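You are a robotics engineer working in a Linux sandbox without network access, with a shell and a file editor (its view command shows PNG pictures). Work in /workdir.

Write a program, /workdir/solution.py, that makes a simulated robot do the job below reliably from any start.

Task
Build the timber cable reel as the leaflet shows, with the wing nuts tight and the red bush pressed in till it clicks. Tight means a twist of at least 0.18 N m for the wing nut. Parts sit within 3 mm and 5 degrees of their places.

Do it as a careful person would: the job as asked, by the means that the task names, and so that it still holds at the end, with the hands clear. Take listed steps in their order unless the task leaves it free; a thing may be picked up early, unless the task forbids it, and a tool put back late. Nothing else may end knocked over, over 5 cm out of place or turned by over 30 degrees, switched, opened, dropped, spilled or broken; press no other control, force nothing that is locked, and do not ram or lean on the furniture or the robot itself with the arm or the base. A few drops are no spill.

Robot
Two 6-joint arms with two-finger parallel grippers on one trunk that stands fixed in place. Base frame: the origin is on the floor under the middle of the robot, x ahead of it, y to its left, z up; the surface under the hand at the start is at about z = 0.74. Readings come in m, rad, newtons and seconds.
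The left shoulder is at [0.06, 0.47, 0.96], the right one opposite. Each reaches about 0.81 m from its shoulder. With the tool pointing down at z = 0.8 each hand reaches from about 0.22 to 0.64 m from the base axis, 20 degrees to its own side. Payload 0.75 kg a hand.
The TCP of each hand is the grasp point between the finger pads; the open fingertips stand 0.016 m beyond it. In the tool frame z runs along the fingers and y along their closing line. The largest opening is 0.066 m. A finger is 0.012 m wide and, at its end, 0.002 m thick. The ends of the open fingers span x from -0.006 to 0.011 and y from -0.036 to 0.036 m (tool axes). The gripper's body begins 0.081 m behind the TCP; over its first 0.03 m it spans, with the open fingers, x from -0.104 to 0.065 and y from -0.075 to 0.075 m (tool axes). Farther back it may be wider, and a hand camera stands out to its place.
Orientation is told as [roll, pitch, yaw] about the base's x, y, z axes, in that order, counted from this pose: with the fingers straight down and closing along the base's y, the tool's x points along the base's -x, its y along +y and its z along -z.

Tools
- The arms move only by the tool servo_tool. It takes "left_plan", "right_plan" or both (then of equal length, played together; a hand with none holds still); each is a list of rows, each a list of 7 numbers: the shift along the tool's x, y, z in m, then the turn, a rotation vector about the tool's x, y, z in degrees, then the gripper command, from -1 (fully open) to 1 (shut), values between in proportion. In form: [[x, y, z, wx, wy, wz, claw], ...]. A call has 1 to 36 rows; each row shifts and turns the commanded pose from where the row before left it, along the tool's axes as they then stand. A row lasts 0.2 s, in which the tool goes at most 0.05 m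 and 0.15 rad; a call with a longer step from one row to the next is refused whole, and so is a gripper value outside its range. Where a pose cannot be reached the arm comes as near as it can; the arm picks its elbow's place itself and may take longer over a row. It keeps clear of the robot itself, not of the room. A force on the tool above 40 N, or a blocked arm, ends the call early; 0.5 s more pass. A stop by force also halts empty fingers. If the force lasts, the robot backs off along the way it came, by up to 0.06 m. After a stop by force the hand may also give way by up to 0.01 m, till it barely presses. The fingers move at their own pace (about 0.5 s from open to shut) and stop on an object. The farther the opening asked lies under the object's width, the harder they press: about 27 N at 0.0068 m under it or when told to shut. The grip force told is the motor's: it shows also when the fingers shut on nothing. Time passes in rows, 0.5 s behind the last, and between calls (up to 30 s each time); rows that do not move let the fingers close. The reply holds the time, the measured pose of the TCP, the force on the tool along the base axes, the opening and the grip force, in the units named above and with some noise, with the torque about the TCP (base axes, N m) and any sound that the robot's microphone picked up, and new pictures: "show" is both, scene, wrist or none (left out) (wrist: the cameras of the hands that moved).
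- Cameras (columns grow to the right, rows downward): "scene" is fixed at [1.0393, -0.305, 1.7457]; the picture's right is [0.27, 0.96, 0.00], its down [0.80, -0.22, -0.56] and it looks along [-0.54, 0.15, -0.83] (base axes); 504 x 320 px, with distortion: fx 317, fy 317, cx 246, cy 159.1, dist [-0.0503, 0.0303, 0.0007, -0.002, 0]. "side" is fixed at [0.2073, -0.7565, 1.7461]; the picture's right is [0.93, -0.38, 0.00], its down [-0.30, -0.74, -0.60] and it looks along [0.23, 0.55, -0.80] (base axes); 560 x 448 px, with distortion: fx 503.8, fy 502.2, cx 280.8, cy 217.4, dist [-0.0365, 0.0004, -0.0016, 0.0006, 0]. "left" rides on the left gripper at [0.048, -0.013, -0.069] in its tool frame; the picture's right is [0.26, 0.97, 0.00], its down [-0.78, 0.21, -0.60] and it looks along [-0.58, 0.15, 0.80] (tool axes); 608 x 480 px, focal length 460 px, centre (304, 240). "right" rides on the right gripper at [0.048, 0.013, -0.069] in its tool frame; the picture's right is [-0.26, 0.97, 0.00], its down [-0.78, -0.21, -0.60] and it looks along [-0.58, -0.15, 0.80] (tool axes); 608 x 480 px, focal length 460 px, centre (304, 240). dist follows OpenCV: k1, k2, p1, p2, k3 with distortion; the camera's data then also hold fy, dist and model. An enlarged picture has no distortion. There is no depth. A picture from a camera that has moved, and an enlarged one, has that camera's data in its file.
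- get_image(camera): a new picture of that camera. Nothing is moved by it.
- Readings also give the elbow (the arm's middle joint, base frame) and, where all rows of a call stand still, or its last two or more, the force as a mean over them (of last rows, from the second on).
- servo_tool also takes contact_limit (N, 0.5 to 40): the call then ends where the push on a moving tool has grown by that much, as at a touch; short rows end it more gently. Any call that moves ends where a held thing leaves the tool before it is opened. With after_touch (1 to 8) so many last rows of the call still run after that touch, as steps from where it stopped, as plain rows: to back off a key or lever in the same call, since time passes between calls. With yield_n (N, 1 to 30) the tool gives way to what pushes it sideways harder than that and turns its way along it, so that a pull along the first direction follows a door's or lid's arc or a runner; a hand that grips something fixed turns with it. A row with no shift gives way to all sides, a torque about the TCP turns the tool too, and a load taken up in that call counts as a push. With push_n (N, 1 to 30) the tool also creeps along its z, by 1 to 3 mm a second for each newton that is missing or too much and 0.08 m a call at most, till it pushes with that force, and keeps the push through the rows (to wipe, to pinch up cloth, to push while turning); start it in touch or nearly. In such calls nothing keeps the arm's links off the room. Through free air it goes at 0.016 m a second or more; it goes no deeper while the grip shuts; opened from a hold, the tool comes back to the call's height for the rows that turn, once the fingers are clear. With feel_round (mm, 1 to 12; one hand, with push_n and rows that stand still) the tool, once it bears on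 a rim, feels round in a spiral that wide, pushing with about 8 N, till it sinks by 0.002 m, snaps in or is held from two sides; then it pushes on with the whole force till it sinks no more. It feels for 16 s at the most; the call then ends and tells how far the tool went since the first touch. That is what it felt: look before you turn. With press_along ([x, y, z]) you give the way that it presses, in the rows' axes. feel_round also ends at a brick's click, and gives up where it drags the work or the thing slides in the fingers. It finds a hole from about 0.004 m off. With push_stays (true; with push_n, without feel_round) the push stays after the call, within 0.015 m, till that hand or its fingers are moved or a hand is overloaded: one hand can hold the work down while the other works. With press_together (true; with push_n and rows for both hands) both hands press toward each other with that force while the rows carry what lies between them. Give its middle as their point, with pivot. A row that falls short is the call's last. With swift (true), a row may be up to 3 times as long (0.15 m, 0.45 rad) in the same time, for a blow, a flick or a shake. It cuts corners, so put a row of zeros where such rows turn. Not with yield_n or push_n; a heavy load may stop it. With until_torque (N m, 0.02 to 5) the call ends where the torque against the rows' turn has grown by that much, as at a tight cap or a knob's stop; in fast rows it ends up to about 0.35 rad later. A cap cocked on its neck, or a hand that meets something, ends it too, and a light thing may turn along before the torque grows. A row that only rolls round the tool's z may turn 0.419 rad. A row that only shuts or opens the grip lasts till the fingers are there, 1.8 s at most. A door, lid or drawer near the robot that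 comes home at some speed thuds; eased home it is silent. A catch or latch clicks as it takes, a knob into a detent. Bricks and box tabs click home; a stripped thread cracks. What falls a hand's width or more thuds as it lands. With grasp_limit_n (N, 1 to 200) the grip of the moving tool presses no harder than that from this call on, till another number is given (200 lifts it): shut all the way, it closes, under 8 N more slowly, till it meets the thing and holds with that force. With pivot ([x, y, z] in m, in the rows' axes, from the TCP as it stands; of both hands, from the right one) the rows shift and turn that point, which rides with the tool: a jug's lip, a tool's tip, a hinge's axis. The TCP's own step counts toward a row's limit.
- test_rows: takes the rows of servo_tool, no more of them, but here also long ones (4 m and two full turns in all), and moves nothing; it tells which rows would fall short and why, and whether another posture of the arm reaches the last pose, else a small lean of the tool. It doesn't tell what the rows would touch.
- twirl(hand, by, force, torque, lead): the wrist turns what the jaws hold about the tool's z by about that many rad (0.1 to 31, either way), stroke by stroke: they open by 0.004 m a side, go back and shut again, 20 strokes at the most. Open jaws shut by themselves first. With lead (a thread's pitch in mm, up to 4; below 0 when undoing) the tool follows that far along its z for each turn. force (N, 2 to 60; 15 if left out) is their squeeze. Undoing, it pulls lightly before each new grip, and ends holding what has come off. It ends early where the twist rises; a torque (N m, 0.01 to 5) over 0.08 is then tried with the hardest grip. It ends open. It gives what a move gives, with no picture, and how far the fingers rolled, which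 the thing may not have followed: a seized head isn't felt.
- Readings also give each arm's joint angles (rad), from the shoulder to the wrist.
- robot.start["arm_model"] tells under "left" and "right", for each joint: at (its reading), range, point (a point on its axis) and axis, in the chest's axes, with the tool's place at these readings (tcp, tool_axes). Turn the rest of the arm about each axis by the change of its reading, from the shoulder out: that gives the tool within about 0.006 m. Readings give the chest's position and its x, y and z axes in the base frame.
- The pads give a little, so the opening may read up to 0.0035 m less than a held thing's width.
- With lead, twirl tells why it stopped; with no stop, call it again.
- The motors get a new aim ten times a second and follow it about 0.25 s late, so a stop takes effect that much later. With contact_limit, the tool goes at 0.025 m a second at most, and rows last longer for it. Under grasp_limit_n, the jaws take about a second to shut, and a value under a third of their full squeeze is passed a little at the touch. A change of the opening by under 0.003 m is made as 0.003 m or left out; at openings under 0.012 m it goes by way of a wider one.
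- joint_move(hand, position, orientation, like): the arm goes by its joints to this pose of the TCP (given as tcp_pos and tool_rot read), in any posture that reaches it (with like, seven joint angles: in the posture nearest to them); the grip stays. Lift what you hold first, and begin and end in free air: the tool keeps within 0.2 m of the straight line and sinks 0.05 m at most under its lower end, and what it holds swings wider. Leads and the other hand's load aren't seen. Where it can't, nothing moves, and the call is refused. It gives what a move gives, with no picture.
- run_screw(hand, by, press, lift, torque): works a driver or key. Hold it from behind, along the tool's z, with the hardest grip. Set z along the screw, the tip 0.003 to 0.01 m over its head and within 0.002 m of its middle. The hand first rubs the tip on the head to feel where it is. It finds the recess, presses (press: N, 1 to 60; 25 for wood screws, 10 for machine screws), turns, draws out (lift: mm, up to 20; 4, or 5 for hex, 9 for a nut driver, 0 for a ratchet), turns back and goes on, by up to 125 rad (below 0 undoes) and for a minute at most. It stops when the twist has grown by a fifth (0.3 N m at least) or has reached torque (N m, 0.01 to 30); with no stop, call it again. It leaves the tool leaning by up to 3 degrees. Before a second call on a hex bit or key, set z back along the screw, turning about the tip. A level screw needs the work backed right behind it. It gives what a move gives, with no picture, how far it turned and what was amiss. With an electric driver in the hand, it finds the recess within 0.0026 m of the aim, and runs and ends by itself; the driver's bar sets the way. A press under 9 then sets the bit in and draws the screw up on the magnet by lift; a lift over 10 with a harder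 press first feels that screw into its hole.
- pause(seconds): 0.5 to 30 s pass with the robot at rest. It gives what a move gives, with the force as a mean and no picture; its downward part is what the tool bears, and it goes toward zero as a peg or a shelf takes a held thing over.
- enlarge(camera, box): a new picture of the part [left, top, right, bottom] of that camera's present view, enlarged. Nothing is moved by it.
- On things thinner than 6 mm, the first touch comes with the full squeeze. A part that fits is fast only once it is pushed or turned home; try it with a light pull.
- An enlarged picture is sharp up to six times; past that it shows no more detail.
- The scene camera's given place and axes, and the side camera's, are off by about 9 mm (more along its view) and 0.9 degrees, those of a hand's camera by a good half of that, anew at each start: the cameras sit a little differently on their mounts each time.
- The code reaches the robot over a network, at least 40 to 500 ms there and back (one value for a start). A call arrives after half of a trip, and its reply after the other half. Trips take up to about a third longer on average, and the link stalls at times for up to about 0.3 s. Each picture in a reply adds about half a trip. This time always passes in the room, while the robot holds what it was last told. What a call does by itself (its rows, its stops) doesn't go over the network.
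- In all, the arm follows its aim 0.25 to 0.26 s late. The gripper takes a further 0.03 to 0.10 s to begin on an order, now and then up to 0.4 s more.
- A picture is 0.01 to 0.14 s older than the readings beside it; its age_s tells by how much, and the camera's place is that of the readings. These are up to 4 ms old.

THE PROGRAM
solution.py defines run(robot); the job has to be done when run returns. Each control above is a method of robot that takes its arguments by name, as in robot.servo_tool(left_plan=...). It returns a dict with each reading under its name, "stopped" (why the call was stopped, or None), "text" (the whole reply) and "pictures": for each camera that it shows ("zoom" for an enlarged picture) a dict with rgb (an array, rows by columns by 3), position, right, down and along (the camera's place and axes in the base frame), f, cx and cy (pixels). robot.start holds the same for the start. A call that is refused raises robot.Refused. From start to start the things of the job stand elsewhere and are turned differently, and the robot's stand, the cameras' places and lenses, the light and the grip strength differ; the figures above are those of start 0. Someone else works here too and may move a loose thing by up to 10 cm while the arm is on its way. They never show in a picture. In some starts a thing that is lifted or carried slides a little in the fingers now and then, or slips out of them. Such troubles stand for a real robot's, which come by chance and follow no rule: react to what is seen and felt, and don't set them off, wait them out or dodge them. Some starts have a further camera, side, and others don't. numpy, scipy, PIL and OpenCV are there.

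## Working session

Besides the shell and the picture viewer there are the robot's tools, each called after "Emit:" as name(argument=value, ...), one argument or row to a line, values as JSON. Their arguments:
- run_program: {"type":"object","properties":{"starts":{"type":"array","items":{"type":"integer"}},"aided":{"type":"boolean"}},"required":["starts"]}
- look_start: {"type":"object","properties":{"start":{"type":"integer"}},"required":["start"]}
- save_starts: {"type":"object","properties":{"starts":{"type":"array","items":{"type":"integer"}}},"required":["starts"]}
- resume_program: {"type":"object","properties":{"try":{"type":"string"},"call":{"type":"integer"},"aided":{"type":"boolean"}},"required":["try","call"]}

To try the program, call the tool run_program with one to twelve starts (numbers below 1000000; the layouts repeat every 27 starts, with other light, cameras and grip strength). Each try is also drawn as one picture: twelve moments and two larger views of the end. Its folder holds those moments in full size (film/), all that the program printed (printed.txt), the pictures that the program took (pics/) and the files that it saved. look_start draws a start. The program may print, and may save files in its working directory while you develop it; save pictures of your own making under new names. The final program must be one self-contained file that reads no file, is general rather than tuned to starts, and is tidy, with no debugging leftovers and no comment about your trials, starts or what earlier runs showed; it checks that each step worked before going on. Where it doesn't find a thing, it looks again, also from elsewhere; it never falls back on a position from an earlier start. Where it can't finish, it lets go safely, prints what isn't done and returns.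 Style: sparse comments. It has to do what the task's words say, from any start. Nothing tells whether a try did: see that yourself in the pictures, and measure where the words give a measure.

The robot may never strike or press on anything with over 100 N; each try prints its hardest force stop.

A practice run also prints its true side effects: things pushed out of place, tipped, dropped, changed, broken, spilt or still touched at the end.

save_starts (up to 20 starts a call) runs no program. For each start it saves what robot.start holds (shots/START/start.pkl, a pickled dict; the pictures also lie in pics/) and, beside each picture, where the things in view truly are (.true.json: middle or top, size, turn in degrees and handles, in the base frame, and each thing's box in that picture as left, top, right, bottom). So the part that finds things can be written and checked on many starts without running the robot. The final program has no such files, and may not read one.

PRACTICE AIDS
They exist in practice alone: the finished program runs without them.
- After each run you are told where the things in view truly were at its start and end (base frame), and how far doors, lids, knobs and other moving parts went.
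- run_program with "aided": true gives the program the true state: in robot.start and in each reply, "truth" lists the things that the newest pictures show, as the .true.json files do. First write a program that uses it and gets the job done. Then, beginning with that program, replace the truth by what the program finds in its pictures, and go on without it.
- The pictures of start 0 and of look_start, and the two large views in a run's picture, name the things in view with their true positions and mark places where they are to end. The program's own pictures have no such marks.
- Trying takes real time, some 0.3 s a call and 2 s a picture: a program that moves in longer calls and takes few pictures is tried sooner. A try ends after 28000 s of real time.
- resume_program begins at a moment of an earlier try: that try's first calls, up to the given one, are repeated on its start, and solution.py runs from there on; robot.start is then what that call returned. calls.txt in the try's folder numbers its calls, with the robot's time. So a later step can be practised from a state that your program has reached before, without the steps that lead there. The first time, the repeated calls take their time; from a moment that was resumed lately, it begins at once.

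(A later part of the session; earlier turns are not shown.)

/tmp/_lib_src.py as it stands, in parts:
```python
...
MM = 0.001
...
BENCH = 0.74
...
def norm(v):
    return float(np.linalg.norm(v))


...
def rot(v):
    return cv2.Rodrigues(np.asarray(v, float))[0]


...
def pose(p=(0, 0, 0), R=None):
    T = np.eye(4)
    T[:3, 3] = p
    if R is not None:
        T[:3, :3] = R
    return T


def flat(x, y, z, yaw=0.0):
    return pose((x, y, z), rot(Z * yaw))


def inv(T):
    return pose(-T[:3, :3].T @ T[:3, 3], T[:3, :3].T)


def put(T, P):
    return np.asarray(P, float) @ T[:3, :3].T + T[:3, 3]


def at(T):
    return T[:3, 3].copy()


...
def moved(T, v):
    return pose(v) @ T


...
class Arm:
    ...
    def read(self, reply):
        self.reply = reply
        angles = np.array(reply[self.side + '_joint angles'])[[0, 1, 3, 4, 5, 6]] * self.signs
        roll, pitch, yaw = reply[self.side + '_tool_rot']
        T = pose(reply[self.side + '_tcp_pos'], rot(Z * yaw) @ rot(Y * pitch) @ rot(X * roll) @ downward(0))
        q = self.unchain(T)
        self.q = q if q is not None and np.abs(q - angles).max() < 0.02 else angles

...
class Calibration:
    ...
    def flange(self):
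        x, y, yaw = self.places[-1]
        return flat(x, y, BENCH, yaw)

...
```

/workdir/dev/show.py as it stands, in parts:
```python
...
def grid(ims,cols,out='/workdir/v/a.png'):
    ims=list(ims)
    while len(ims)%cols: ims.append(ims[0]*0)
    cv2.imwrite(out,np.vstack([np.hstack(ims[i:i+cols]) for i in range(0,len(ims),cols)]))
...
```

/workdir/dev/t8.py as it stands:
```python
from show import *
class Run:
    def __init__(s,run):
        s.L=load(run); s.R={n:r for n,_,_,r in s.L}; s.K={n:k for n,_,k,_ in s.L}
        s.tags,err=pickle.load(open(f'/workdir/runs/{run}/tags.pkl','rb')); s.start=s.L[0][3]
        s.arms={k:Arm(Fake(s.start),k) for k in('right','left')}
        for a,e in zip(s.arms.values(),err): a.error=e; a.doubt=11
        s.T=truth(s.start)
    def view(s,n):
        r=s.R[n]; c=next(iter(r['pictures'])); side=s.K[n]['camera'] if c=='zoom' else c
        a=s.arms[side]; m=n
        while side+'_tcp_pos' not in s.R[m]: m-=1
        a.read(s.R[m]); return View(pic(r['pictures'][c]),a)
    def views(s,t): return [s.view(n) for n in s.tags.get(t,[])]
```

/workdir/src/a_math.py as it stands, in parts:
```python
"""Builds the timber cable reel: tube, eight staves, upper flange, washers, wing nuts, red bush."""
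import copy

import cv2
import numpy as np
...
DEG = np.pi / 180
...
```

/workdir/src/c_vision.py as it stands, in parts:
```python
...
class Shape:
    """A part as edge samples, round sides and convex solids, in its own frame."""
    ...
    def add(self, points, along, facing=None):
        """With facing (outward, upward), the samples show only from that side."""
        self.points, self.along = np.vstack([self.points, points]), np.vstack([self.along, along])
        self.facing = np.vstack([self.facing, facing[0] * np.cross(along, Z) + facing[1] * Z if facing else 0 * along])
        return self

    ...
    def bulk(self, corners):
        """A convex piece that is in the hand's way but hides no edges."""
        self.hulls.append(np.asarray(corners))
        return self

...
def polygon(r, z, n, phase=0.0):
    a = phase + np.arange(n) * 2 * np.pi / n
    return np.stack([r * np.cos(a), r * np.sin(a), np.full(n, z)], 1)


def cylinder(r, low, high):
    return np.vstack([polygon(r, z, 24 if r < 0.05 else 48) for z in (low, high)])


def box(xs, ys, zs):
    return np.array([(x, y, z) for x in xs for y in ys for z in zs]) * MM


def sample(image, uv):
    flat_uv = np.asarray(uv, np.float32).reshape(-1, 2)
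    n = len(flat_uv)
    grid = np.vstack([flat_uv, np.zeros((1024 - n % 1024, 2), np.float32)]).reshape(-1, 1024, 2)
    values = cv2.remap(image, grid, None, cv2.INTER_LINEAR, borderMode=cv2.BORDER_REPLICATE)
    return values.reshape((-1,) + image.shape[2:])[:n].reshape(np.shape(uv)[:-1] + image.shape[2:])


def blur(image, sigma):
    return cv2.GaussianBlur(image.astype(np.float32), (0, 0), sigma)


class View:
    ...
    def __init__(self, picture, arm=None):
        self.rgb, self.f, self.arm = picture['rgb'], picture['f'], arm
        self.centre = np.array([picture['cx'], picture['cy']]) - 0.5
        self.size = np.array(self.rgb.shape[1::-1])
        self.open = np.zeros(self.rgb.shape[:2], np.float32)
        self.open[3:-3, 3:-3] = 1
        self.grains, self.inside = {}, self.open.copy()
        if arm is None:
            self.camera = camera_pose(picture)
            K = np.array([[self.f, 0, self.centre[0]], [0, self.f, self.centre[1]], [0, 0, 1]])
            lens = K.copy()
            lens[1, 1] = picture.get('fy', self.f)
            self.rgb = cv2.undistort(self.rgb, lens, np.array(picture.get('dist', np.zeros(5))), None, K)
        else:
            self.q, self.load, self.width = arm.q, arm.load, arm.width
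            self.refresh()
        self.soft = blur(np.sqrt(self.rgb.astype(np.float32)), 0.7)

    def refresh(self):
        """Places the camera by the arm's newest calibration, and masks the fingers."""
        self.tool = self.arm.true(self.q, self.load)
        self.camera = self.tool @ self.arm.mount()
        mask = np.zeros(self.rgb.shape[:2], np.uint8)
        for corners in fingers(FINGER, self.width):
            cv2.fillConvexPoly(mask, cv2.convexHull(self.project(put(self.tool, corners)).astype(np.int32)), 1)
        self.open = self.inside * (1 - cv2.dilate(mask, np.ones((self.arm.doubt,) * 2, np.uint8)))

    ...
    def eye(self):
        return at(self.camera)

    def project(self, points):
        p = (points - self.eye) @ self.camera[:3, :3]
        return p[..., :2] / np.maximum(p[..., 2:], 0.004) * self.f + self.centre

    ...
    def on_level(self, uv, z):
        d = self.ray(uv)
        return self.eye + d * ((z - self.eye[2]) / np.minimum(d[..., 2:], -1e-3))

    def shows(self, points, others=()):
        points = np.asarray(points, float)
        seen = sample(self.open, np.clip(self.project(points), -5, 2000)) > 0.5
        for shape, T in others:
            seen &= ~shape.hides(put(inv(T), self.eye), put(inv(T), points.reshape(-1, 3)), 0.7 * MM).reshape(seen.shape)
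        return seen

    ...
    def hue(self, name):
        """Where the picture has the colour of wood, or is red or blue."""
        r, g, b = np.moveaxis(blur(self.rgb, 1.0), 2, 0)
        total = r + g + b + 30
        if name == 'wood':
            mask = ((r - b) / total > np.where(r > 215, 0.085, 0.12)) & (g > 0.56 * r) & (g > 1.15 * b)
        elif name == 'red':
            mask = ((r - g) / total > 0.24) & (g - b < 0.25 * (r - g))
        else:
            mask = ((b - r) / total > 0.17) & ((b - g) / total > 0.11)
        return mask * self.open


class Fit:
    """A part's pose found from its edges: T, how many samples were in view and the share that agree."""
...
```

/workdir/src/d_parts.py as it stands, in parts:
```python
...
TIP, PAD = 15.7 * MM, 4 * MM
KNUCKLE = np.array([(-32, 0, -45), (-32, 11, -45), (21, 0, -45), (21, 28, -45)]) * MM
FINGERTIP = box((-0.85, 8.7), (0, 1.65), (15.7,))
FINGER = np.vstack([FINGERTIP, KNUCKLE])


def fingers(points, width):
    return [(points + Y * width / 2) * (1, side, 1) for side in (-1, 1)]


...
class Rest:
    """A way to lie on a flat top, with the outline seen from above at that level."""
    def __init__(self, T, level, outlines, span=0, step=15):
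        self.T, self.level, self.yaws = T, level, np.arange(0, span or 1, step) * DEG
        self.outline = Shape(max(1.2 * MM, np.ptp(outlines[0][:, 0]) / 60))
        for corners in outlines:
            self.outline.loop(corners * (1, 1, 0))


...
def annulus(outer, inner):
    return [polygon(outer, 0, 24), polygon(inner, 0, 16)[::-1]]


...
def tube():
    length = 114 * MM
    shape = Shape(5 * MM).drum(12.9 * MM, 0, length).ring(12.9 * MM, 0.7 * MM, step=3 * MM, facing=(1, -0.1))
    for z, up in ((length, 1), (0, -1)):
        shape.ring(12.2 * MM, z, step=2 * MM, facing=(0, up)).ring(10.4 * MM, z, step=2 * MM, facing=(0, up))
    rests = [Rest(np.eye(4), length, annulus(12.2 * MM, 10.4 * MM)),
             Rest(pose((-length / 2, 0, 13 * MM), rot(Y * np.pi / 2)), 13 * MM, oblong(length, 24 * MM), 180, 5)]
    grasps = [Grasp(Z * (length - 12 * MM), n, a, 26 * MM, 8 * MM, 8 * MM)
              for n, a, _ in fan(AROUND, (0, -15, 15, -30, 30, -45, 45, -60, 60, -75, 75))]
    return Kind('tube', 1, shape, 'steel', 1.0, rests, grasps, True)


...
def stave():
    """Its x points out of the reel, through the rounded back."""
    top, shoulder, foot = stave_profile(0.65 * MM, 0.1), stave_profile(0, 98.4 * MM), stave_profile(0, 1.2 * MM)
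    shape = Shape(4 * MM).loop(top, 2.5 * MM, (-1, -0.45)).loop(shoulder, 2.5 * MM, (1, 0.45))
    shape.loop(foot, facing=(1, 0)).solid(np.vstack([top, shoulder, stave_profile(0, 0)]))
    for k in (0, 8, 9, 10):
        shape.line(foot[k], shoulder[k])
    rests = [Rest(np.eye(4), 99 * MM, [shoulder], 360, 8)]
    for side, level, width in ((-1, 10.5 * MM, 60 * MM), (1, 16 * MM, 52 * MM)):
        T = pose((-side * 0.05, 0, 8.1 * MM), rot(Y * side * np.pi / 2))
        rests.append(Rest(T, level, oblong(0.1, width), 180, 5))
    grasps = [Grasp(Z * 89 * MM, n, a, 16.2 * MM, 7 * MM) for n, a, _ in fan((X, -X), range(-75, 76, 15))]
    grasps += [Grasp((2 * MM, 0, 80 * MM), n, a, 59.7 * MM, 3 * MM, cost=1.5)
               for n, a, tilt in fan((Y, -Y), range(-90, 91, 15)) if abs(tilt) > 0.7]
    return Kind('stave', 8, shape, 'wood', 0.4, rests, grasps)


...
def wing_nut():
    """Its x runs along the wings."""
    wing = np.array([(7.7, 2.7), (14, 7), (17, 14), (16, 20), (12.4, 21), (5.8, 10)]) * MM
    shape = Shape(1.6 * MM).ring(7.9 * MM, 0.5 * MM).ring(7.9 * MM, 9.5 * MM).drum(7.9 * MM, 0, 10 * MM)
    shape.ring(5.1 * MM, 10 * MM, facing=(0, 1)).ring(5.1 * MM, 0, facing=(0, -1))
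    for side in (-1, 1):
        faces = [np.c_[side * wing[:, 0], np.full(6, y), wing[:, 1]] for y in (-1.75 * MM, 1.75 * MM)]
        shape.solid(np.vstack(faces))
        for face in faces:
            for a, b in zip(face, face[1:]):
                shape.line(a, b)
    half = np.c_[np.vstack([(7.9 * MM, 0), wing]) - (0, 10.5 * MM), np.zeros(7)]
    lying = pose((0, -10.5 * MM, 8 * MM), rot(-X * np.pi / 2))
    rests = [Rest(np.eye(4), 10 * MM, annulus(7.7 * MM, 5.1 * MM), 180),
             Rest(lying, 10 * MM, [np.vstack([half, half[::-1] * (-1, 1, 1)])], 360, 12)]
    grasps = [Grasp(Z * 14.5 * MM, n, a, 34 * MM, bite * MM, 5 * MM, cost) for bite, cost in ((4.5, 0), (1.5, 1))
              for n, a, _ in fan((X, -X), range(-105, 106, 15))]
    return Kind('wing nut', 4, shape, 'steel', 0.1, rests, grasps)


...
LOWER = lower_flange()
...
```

View /workdir/v/a.png

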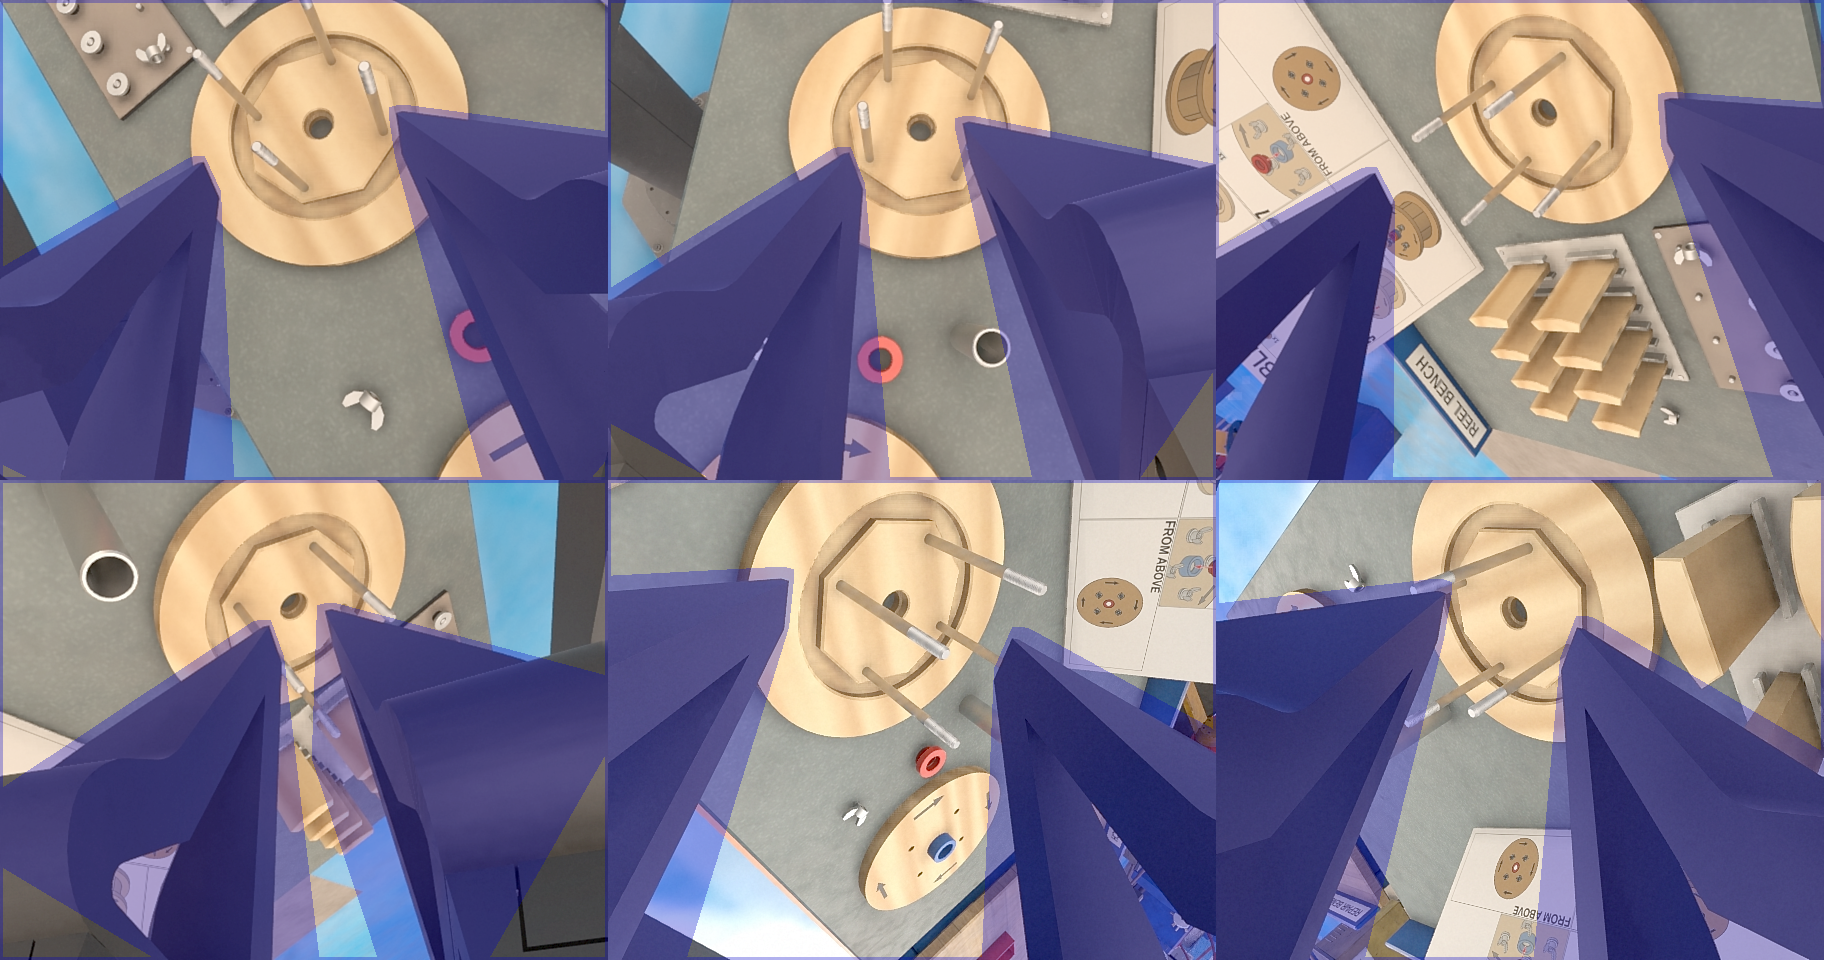

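```bash
cd /workdir && python3 - <<'E'
p='src/d_parts.py'; s=open(p).read()
s=s.replace("""KNUCKLE = np.array([(-32, 0, -45), (-32, 11, -45), (21, 0, -45), (21, 28, -45)]) * MM
FINGERTIP = box((-0.85, 8.7), (0, 1.65), (15.7,))
FINGER = np.vstack([FINGERTIP, KNUCKLE])
""","""KNUCKLE = np.array([(-32, 0, -45), (-32, 11, -45), (21, 3, -45), (21, 28, -45)]) * MM
FINGER = np.vstack([box((-0.85, 8.7), (0, 1.65), (15.7,)), KNUCKLE])
FINGER_SHADE = np.vstack([FINGER, KNUCKLE - Z * 17 * MM])
""")
open(p,'w').write(s)
p='src/c_vision.py'; s=open(p).read()
s=s.replace("fingers(FINGER, self.width)","fingers(FINGER_SHADE, self.width)")
open(p,'w').write(s)
E
cat > src/f_site.py <<'E'


# ---------------------------------------------------------------- finding parts

WORK_LOW, WORK_HIGH = np.array([0.14, -0.84]), np.array([0.9, 0.76])


class Part:
    """A loose part and where it was seen."""

    def __init__(self, kind, T, rest, score=1.0):
        self.kind, self.T, self.rest, self.score = kind, T, rest, score
        self.failed = []

    @property
    def middle(self):
        return put(self.T, self.kind.middle)

    def seated(self, seen, support):
        """The resting pose on that support which is nearest to a seen pose."""
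        R = seen[:3, :3] @ self.rest.T[:3, :3].T
        T = flat(0, 0, support, np.arctan2(R[1, 0] - R[0, 1], R[0, 0] + R[1, 1])) @ self.rest.T
        return moved(T, (put(seen, self.kind.middle) - put(T, self.kind.middle)) * (1, 1, 0))


def from_above(view, image, low, cell, size, z):
    """The image laid on the level z, with rows along x and columns along y."""
    R, t = view.camera[:3, :3].T, np.r_[low, z] - view.eye
    K = np.array([[view.f, 0, view.centre[0]], [0, view.f, view.centre[1]], [0, 0, 1]])
    H = K @ R @ np.stack([Y * cell, X * cell, t], 1)
    rows, columns = np.ogrid[:size[0], :size[1]]
    ahead = H[2, 0] * columns + H[2, 1] * rows + H[2, 2] > 0.02
    laid = cv2.warpPerspective(image, H, (int(size[1]), int(size[0])), flags=cv2.INTER_LINEAR | cv2.WARP_INVERSE_MAP)
    return laid * (ahead[..., None] if laid.ndim == 3 else ahead)


def outline_matches(view, kind, rest, support, window=None, count=6):
    """Poses at which a top of this outline is brighter than what lies round it."""
    cell, z = max(1 * MM, kind.radius / 45), support + rest.level
    reach = 1.25 * (view.eye[2] - z)
    border = view.on_level(np.array([(0, 0), (1, 0), (0, 1), (1, 1)]) * view.size, z)[:, :2]
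    low = np.max([WORK_LOW, view.eye[:2] - reach, border.min(0) - kind.radius] + ([window[0]] if window else []), 0)
    high = np.min([WORK_HIGH, view.eye[:2] + reach, border.max(0) + kind.radius] + ([window[1]] if window else []), 0)
    size = ((high - low) / cell).astype(int)
    if size.min() < 20:
        return []
    bright = np.log(view.rgb.max(2).astype(np.float32) + 12)
    laid = blur(from_above(view, blur(bright, max(0.5, 0.4 * cell * view.f / reach)), low, cell, size, z), 0.7)
    slope = np.stack([cv2.Sobel(laid, cv2.CV_32F, *d, scale=0.125) for d in ((0, 1), (1, 0))], -1)
    shown = cv2.erode(from_above(view, view.open, low, cell, size, z).astype(np.float32), np.ones((3, 3)))
    slope = blur(slope * (shown / (np.linalg.norm(slope, axis=2) + 0.03))[..., None], 0.9)
    half = int(np.linalg.norm(rest.outline.points, axis=1).max() / cell) + 2
    scores = []
    for yaw in rest.yaws:
        R = rot(Z * yaw)
        kernel = np.zeros((2 * half + 1, 2 * half + 1, 2), np.float32)
        spots = np.round((rest.outline.points @ R.T)[:, :2] / cell).astype(int) + half
        np.add.at(kernel, tuple(spots.T), (np.cross(Z, rest.outline.along) @ R.T)[:, :2] / len(spots))
        scores.append(sum(cv2.filter2D(slope[..., k], -1, kernel[..., k], borderType=cv2.BORDER_CONSTANT) for k in (0, 1)))
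    best = np.max(scores, axis=0)
    peaks = np.argwhere((best > 0.2) & (best == cv2.dilate(best, np.ones((half + 1,) * 2))))
    peaks = sorted(map(tuple, peaks), key=lambda peak: -best[peak])[:count]
    return [(flat(*(low + np.array(peak) * cell), support, rest.yaws[np.argmax([s[peak] for s in scores])]) @ rest.T,
             float(best[peak])) for peak in peaks]


def has_colour(view, kind, rest, T):
    """Whether the top of the part, at that pose, has the colour that it should."""
    top = rest.outline.points + np.cross(Z, rest.outline.along) * min(kind.radius / 16, 1.5 * MM) + Z * rest.level
    points = put(T @ inv(rest.T), top)
    uv = view.project(points[view.shows(points)])
    if len(uv) < 0.5 * len(points):
        return False
    if kind is UPPER:
        hub = view.project(put(T, polygon(16.5 * MM, 31 * MM, 20)))
        return sample(view.hue('blue'), hub).mean() > 0.3
    wood, red, blue = (sample(view.hue(name), uv).mean() for name in ('wood', 'red', 'blue'))
    return {'wood': wood > 0.6, 'red': red > 0.6, 'steel': wood + red + blue < 0.5}[kind.colour]


def sightings(view, kind, rests, supports, window=None):
    found = []
    for rest in rests:
        for support in supports:
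            for T, match in outline_matches(view, kind, rest, support, window, kind.count + 2):
                if has_colour(view, kind, rest, T):
                    fit = Fit([view], kind.shape, T, [4 * MM, 4 * MM, 3 * MM, 0.015, 0.015, 0.1], (5, 3, 2))
                    found.append((match, fit.share, Part(kind, fit.T, rest)))
    return found
E
cd dev && cat > t_s.py <<'E'
from t8 import *
import time
run=sys.argv[1]; r=Run(run)
for k in r.T:
    if k not in('stave','thick washer'): print(k,r.T[k][0]['centre'])
for kind,ri,sup in((TUBE,0,0),(STAVE,0,6),(UPPER,0,0),(WASHER,0,16),(NUT,1,3),(BUSH,0,0)):
    t=time.time(); F=[]
    for i,v in enumerate(r.views('survey')):
        F+=[(m,s,p,i) for m,s,p in sightings(v,kind,[kind.rests[ri]],[BENCH+sup*MM])]
    F.sort(key=lambda f:-f[0]*f[1]); C=[]
    for f in F:
        for c in C:
            if norm(c[0][2].middle-f[2].middle)<.015: c.append(f); break
        else: C.append([f])
    print(kind.name,round(time.time()-t,1))
    for c in C[:kind.count+3]: print('  ',(c[0][2].middle*1e3).round(),' '.join('%d:%.2f/%.2f'%(i,m,s) for m,s,p,i in c[:6]))
E
python3 t_s.py 008_start4; python3 t_s.py 008_start22
```

```text
lower flange [0.455, -0.069, 0.803]
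spindle tube [0.524, -0.25, 0.797]
upper flange [0.431, -0.45, 0.756]
wing nut [0.353, -0.279, 0.748]
tube 0.9
   [ 523. -248.  796.] 1:0.34/0.91 2:0.36/0.79 3:0.35/0.75
   [483. 353. 797.] 8:0.21/0.31
stave 14.3
   [574. 215. 800.] 8:0.79/0.94 9:0.71/0.97
   [574. 266. 800.] 8:0.77/0.93 7:0.77/0.92 9:0.72/0.87
   [482. 162. 798.] 9:0.75/0.93 0:0.76/0.81 7:0.61/0.74 8:0.39/1.00
   [480. 215. 799.] 9:0.75/0.92 8:0.62/0.82 0:0.65/0.73
   [480. 266. 799.] 9:0.75/0.89 8:0.59/0.96
   [481. 110. 801.] 7:0.76/0.88 0:0.73/0.92 9:0.75/0.86
   [576. 110. 798.] 7:0.72/0.90 9:0.55/0.82 0:0.57/0.66
   [575. 162. 801.] 7:0.69/0.83 9:0.54/0.81
   [439. -95. 796.] 6:0.45/0.65
   [ 387. -336.  795.] 3:0.60/0.47
   [ 306. -452.  796.] 4:0.60/0.42
upper flange 0.6
   [ 430. -448.  755.] 4:0.61/0.97
washer 2.0
   [322. 159. 756.] 6:0.79/0.93
   [322.  98. 756.] 6:0.78/0.92 0:0.58/0.86 6:0.35/0.43
   [321. 278. 757.] 9:0.77/0.91
   [322. 218. 757.] 9:0.76/0.89 6:0.36/0.95
   [309. 289. 758.] 9:0.35/0.50
   [482. 366. 758.] 9:0.34/0.49
   [447. 270. 758.] 0:0.33/0.48
wing nut 14.8
   [484. 372. 751.] 8:0.76/0.99 9:0.63/0.81
   [371. 103. 753.] 6:0.67/0.90 0:0.55/0.73
   [ 350. -278.  752.] 3:0.72/0.81
   [665. 164. 750.] 8:0.69/0.80 1:0.66/0.69 7:0.44/0.58
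   [ 615. -215.  752.] 3:0.55/0.45
   [605. 238. 751.] 9:0.42/0.53
   [ 689. -295.  752.] 3:0.44/0.49 2:0.34/0.42
bush 1.5
   [ 454. -278.  746.] 0:0.87/0.99 6:0.84/0.99 3:0.86/0.93
lower flange [0.496, -0.094, 0.803]
spindle tube [0.611, -0.276, 0.797]
upper flange [0.403, -0.486, 0.756]
wing nut [0.505, 0.384, 0.748]
tube 0.8
   [ 608. -275.  798.] 2:0.30/0.47
stave 14.0
   [577. 212. 797.] 9:0.80/0.97 7:0.67/0.87 8:0.56/0.93
   [482. 213. 799.] 9:0.79/0.97
   [577. 264. 797.] 9:0.78/0.89 8:0.79/0.87 7:0.75/0.84
   [484. 160. 797.] 9:0.79/0.87 0:0.72/0.71 7:0.66/0.67
   [482. 264. 798.] 9:0.80/0.83 8:0.64/0.95
   [577. 160. 796.] 9:0.81/0.82 7:0.79/0.84
   [577. 108. 798.] 7:0.80/0.82 6:0.64/0.80 9:0.67/0.75 0:0.56/0.59
   [482. 109. 800.] 7:0.76/0.86 0:0.70/0.91 6:0.71/0.85
   [ 287. -479.  796.] 4:0.55/0.59
   [ 474. -109.  798.] 6:0.49/0.53
   [ 499. -439.  797.] 2:0.62/0.41
upper flange 0.6
   [ 404. -485.  754.] 4:0.65/0.85 3:0.40/0.81
washer 2.1
   [324. 157. 759.] 6:0.80/0.96
   [324. 277. 759.] 9:0.80/0.92
   [324.  97. 759.] 6:0.80/0.92 0:0.77/0.82 6:0.35/0.38
   [324. 217. 758.] 6:0.52/0.97 9:0.57/0.87
   [444. 324. 757.] 0:0.41/0.51
   [312. 288. 758.] 9:0.38/0.51
   [597.  90. 758.] 6:0.34/0.41 1:0.30/0.40
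wing nut 15.0
   [502. 385. 752.] 8:0.78/0.93 9:0.71/0.81
   [345. 381. 752.] 10:0.72/0.94 9:0.74/0.90
   [454. 331. 752.] 9:0.78/0.87 0:0.54/0.55
   [666. 288. 751.] 9:0.72/0.79 8:0.74/0.77
   [603. 234. 750.] 9:0.46/0.54
   [ 656. -269.  751.] 2:0.55/0.45
   [445. 279. 751.] 0:0.53/0.42 6:0.40/0.29
bush 1.5
   [ 516. -274.  748.] 2:0.87/0.94 6:0.84/0.97 3:0.83/0.91 0:0.57/0.92
```

```bash
cd /workdir && python3 - <<'E'
p='src/d_parts.py'; s=open(p).read()
s=s.replace("""        self.outline = Shape(max(1.2 * MM, np.ptp(outlines[0][:, 0]) / 60))
""","""        self.extent = float(np.linalg.norm(outlines[0][:, :2], axis=1).max())
        self.outline = Shape(max(1.2 * MM, self.extent / 30))
""")
s=s.replace("Rest(np.eye(4), length, annulus(12.2 * MM, 10.4 * MM))","Rest(np.eye(4), length, [polygon(10 * MM, 0, 24)[::-1]])")
s=s.replace("360, 12)]","360, 15)]").replace("[shoulder], 360, 8)","[shoulder], 360, 10)")
open(p,'w').write(s)
p='src/f_site.py'; s=open(p).read()
s=s.replace("cell, z = max(1 * MM, kind.radius / 45), support + rest.level","cell, z = np.clip(rest.extent / 16, 1 * MM, 3 * MM), support + rest.level")
s=s.replace("half = int(np.linalg.norm(rest.outline.points, axis=1).max() / cell) + 2","half = int(rest.extent / cell) + 2")
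s=s.replace("peaks = np.argwhere((best > 0.2)","peaks = np.argwhere((best > 0.33)")
s=s.replace("min(kind.radius / 16, 1.5 * MM)","min(rest.extent / 9, 3 * MM)")
s=s.replace("""    wood, red, blue = (sample(view.hue(name), uv).mean() for name in ('wood', 'red', 'blue'))
""","""    wood, red, blue = (sample(view.hue(name), uv).mean() for name in ('wood', 'red', 'blue'))
""")
s=s[:s.index("def sightings(")]+'''def find_parts(views, kind, rests, supports, window=None, others=()):
    """The parts of that kind in the pictures, the surest first."""
    found = []
    for view, rest, support in itertools.product(views, rests, supports):
        for T, match in outline_matches(view, kind, rest, support, window, kind.count + 2):
            if has_colour(view, kind, rest, T):
                fit = Fit([view], kind.shape, T, [4 * MM, 4 * MM, 3 * MM, 0.015, 0.015, 0.1], (5, 3, 2), others)
                part = Part(kind, fit.T, rest, match * fit.share)
                part.T = part.seated(fit.T, support)
                found += [part] * (part.score > 0.3 and fit.seen > 20)
    parts, apart = [], min(kind.radius, 16 * MM) * 1.1
    for part in sorted(found, key=lambda part: -part.score):
        twin = next((other for other in parts if norm((other.middle - part.middle)[:2]) < apart), None)
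        if twin is None:
            parts.append(part)
        elif twin.rest is part.rest and norm(twin.middle - part.middle) < 6 * MM:
            twin.score += 0.15 * part.score
    return sorted(parts, key=lambda part: -part.score)


# ---------------------------------------------------------------- the bench and what stands on it

CELL = 2 * MM
GRID = np.round((WORK_HIGH - WORK_LOW) / CELL).astype(int)
CELLS = np.stack(np.meshgrid(*(WORK_LOW[k] + np.arange(GRID[k]) * CELL for k in (0, 1)), indexing='ij'), -1)
RACK = Shape(1).bulk(box((-93, 93), (-111, 111), (0, 6))).bulk(box((-79, 79), (-96, 96), (0, 20)))
BOARD = Shape(1).bulk(box((-24, 81), (-111, 111), (0, 8)))
for across in (-0.09, -0.03, 0.03, 0.09):
    BOARD.bulk(cylinder(7 * MM, 0, 15.5 * MM) + Y * across).bulk(cylinder(3 * MM, 0, 14.5 * MM) + (0.06, across, 0))


def cell_of(points):
    index = np.round((np.asarray(points)[..., :2] - WORK_LOW) / CELL).astype(int)
    return tuple(np.moveaxis(np.clip(index, 0, GRID - 1), -1, 0))


def grown(image, radius):
    n = 2 * int(round(radius / CELL)) + 1
    return cv2.dilate(image, cv2.getStructuringElement(cv2.MORPH_ELLIPSE, (n, n)))


def depth_in(mask):
    return cv2.distanceTransform(mask.astype(np.uint8), cv2.DIST_L2, 5) * CELL


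def paint(things):
    """The height over the bench of (shape, pose) pairs."""
    heights = np.zeros(GRID, np.float32)
    hulls = [put(T, hull) for shape, T in things for hull in shape.hulls]
    for hull in sorted(hulls, key=lambda hull: hull[:, 2].max()):
        outline = np.round((hull[:, 1::-1] - WORK_LOW[::-1]) / CELL * 16).astype(np.int32)
        cv2.fillConvexPoly(heights, cv2.convexHull(outline), float(hull[:, 2].max() - BENCH), shift=4)
    return heights


class Bench:
    """Where the bench top was seen, and how high the leaflet stands."""

    def __init__(self):
        self.plain, self.white, self.shown = (np.zeros(GRID) for _ in range(3))
        self.tints = {}

    def laid(self, view):
        colours = from_above(view, blur(view.rgb, 1.5), WORK_LOW, CELL, GRID, BENCH)
        near = np.linalg.norm(CELLS - view.eye[:2], axis=2) < 1.3 * (view.eye[2] - BENCH)
        r, g, b = np.moveaxis(np.log(blur(colours, 1.0) + 4), 2, 0)
        return np.stack([g - r, g - b], -1), g, near & (from_above(view, view.open, WORK_LOW, CELL, GRID, BENCH) > 0.99)

    def learn_tint(self, views, flange):
        """The bench's colour for one camera, from round the lower flange."""
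        ring = np.abs(np.linalg.norm(CELLS - flange[:2, 3], axis=2) - 0.145) < 0.012
        samples = np.vstack([tint[ring & shown] for tint, _, shown in map(self.laid, views)])
        counts = [(np.abs(samples - tint).max(1) < 0.03).sum() for tint in samples[::50]]
        self.tints[views[0].arm] = samples[::50][np.argmax(counts)]

    def add(self, view):
        tint, light, shown = self.laid(view)
        off = np.abs(tint - self.tints[view.arm]).max(2)
        if (shown & (off < 0.05)).sum() > 1500:
            light = light - np.median(light[shown & (off < 0.05)])
            self.plain += shown & (off < 0.06) & (light > -0.55) & (light < 0.35)
            self.white += shown & (off < 0.3) & (light > 0.3)
            self.shown += shown

    def top(self, footprints):
        """The cells that are bench, given those on which known things stand."""
        known = (self.plain > 0) | (grown(footprints.astype(np.uint8), 10 * MM) > 0)
        known = depth_in(depth_in(~known) < 6 * MM) > 10 * MM
        count, labels, stats, _ = cv2.connectedComponentsWithStats(known.astype(np.uint8))
        return labels == 1 + np.argmax(stats[1:, 4])

    def leaflet(self, top):
        paper = depth_in((self.white > 0.3 * self.shown) & ~top & (CELLS[..., 0] > 0.45)) > 8 * MM
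        behind = np.cumsum(grown(paper.astype(np.uint8), 12 * MM), axis=0) > 0
        return np.minimum(np.cumsum(behind & ~top, axis=0) * CELL * 3.5, 0.34).astype(np.float32) * ~top
'''
open(p,'w').write(s)
p='src/a_math.py'; s=open(p).read()
s=s.replace("import copy\n","import copy\nimport itertools\n")
open(p,'w').write(s)
p='src/c_vision.py'; s=open(p).read()
s=s.replace("self.grains, self.inside = {}, self.open.copy()","self.grains, self.hues, self.inside = {}, {}, self.open.copy()")
s=s.replace('''        r, g, b = np.moveaxis(blur(self.rgb, 1.0), 2, 0)
        total = r + g + b + 30
        if name == 'wood':
            mask = ((r - b) / total > np.where(r > 215, 0.085, 0.12)) & (g > 0.56 * r) & (g > 1.15 * b)
        elif name == 'red':
            mask = ((r - g) / total > 0.24) & (g - b < 0.25 * (r - g))
        else:
            mask = ((b - r) / total > 0.17) & ((b - g) / total > 0.11)
        return mask * self.open
''','''        if not self.hues:
            r, g, b = np.moveaxis(blur(self.rgb, 1.0), 2, 0)
            total = r + g + b + 30
            self.hues = {'wood': ((r - b) / total > np.where(r > 215, 0.085, 0.12)) & (g > 0.56 * r) & (g > 1.15 * b),
                         'red': ((r - g) / total > 0.24) & (g - b < 0.25 * (r - g)),
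                         'blue': ((b - r) / total > 0.17) & ((b - g) / total > 0.11)}
        return self.hues[name] * self.open
''')
open(p,'w').write(s)
E
cd dev && cat > t_s.py <<'E'
from t8 import *
import time
ims=[]
for run in('008_start0','008_start4','008_start15','008_start22'):
    r=Run(run); t=r.T['lower flange'][0]; F=flat(*t['centre'][:2],BENCH,t['yaw']*DEG); things=[(LOWER,F)]; P={}
    for kind,ri,sup in((TUBE,0,0),(STAVE,0,6),(UPPER,0,0),(WASHER,0,16),(NUT,1,3),(BUSH,0,0)):
        t=time.time(); P[kind]=ps=find_parts(r.views('survey'),kind,[kind.rests[ri]],[BENCH+sup*MM])
        print(kind.name,round(time.time()-t,1),' '.join('%.2f'%p.score for p in ps),[(p.middle*1e3).round() for p in ps[:2]] if kind is TUBE else '')
        things+=[(kind.shape,p.T) for p in ps[:kind.count]]
    c=np.mean([at(p.T) for p in P[STAVE][:8]],0); w=np.mean([at(p.T) for p in P[WASHER][:4]],0)
    things+=[(RACK,flat(c[0],c[1],BENCH)),(BOARD,flat(w[0],w[1],BENCH))]
    t=time.time(); B=Bench()
    for side in r.arms:
        B.learn_tint([v for v in r.views('cal') if v.arm.side==side],F)
    for v in r.views('survey')+r.views('cal'): B.add(v)
    H=paint(things); top=B.top(H>0); Lf=B.leaflet(top); print(time.time()-t,B.tints.values())
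    i=np.stack([top*90+np.minimum(B.plain,5)*20,np.sqrt(H)*600,Lf*700],-1).clip(0,255).astype(np.uint8)[::-1,::-1]; ims.append(i)
grid(ims,2)
E
python3 t_s.py
```

```text
tube 1.2 0.60 [array([ 591., -289.,  797.])]
stave 5.5 0.95 0.92 0.87 0.86 0.79 0.74 0.70 0.50 0.31 
upper flange 0.5 0.38 
washer 1.2 0.77 0.73 0.73 0.70 
wing nut 8.5 0.83 0.74 0.63 0.62 
bush 0.8 0.84 
5.506588697433472 dict_values([array([0.02, 0.06], dtype=float32), array([0.01, 0.07], dtype=float32)])
tube 1.2 0.97 [array([ 523., -248.,  797.])]
stave 6.4 0.91 0.86 0.86 0.86 0.85 0.78 0.67 0.58 0.31 
upper flange 0.6 0.58 
washer 1.2 0.80 0.74 0.73 0.70 
wing nut 9.6 0.83 0.67 0.60 0.59 
bush 1.1 1.11 
4.776576280593872 dict_values([array([-0.04,  0.15], dtype=float32), array([0.01, 0.09], dtype=float32)])
tube 1.2 0.87 [array([ 563., -262.,  797.])]
stave 6.5 0.94 0.93 0.89 0.73 0.72 0.71 0.71 0.54 0.33 
upper flange 0.6 0.42 
washer 1.3 0.82 0.77 0.73 0.69 
wing nut 9.9 0.71 0.68 0.59 0.39 
bush 1.1 0.83 
4.741361141204834 dict_values([array([0.02, 0.09], dtype=float32), array([0.01, 0.09], dtype=float32)])
tube 1.1 0.40 [array([ 609., -275.,  797.])]
stave 6.5 0.92 0.90 0.85 0.85 0.82 0.77 0.75 0.75 0.32 
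upper flange 0.6 0.59 
washer 1.2 0.83 0.77 0.74 0.58 
wing nut 9.6 0.78 0.76 0.73 0.64 
bush 1.1 1.14 
4.820172071456909 dict_values([array([0.02, 0.1 ], dtype=float32), array([0.08, 0.05], dtype=float32)])
```

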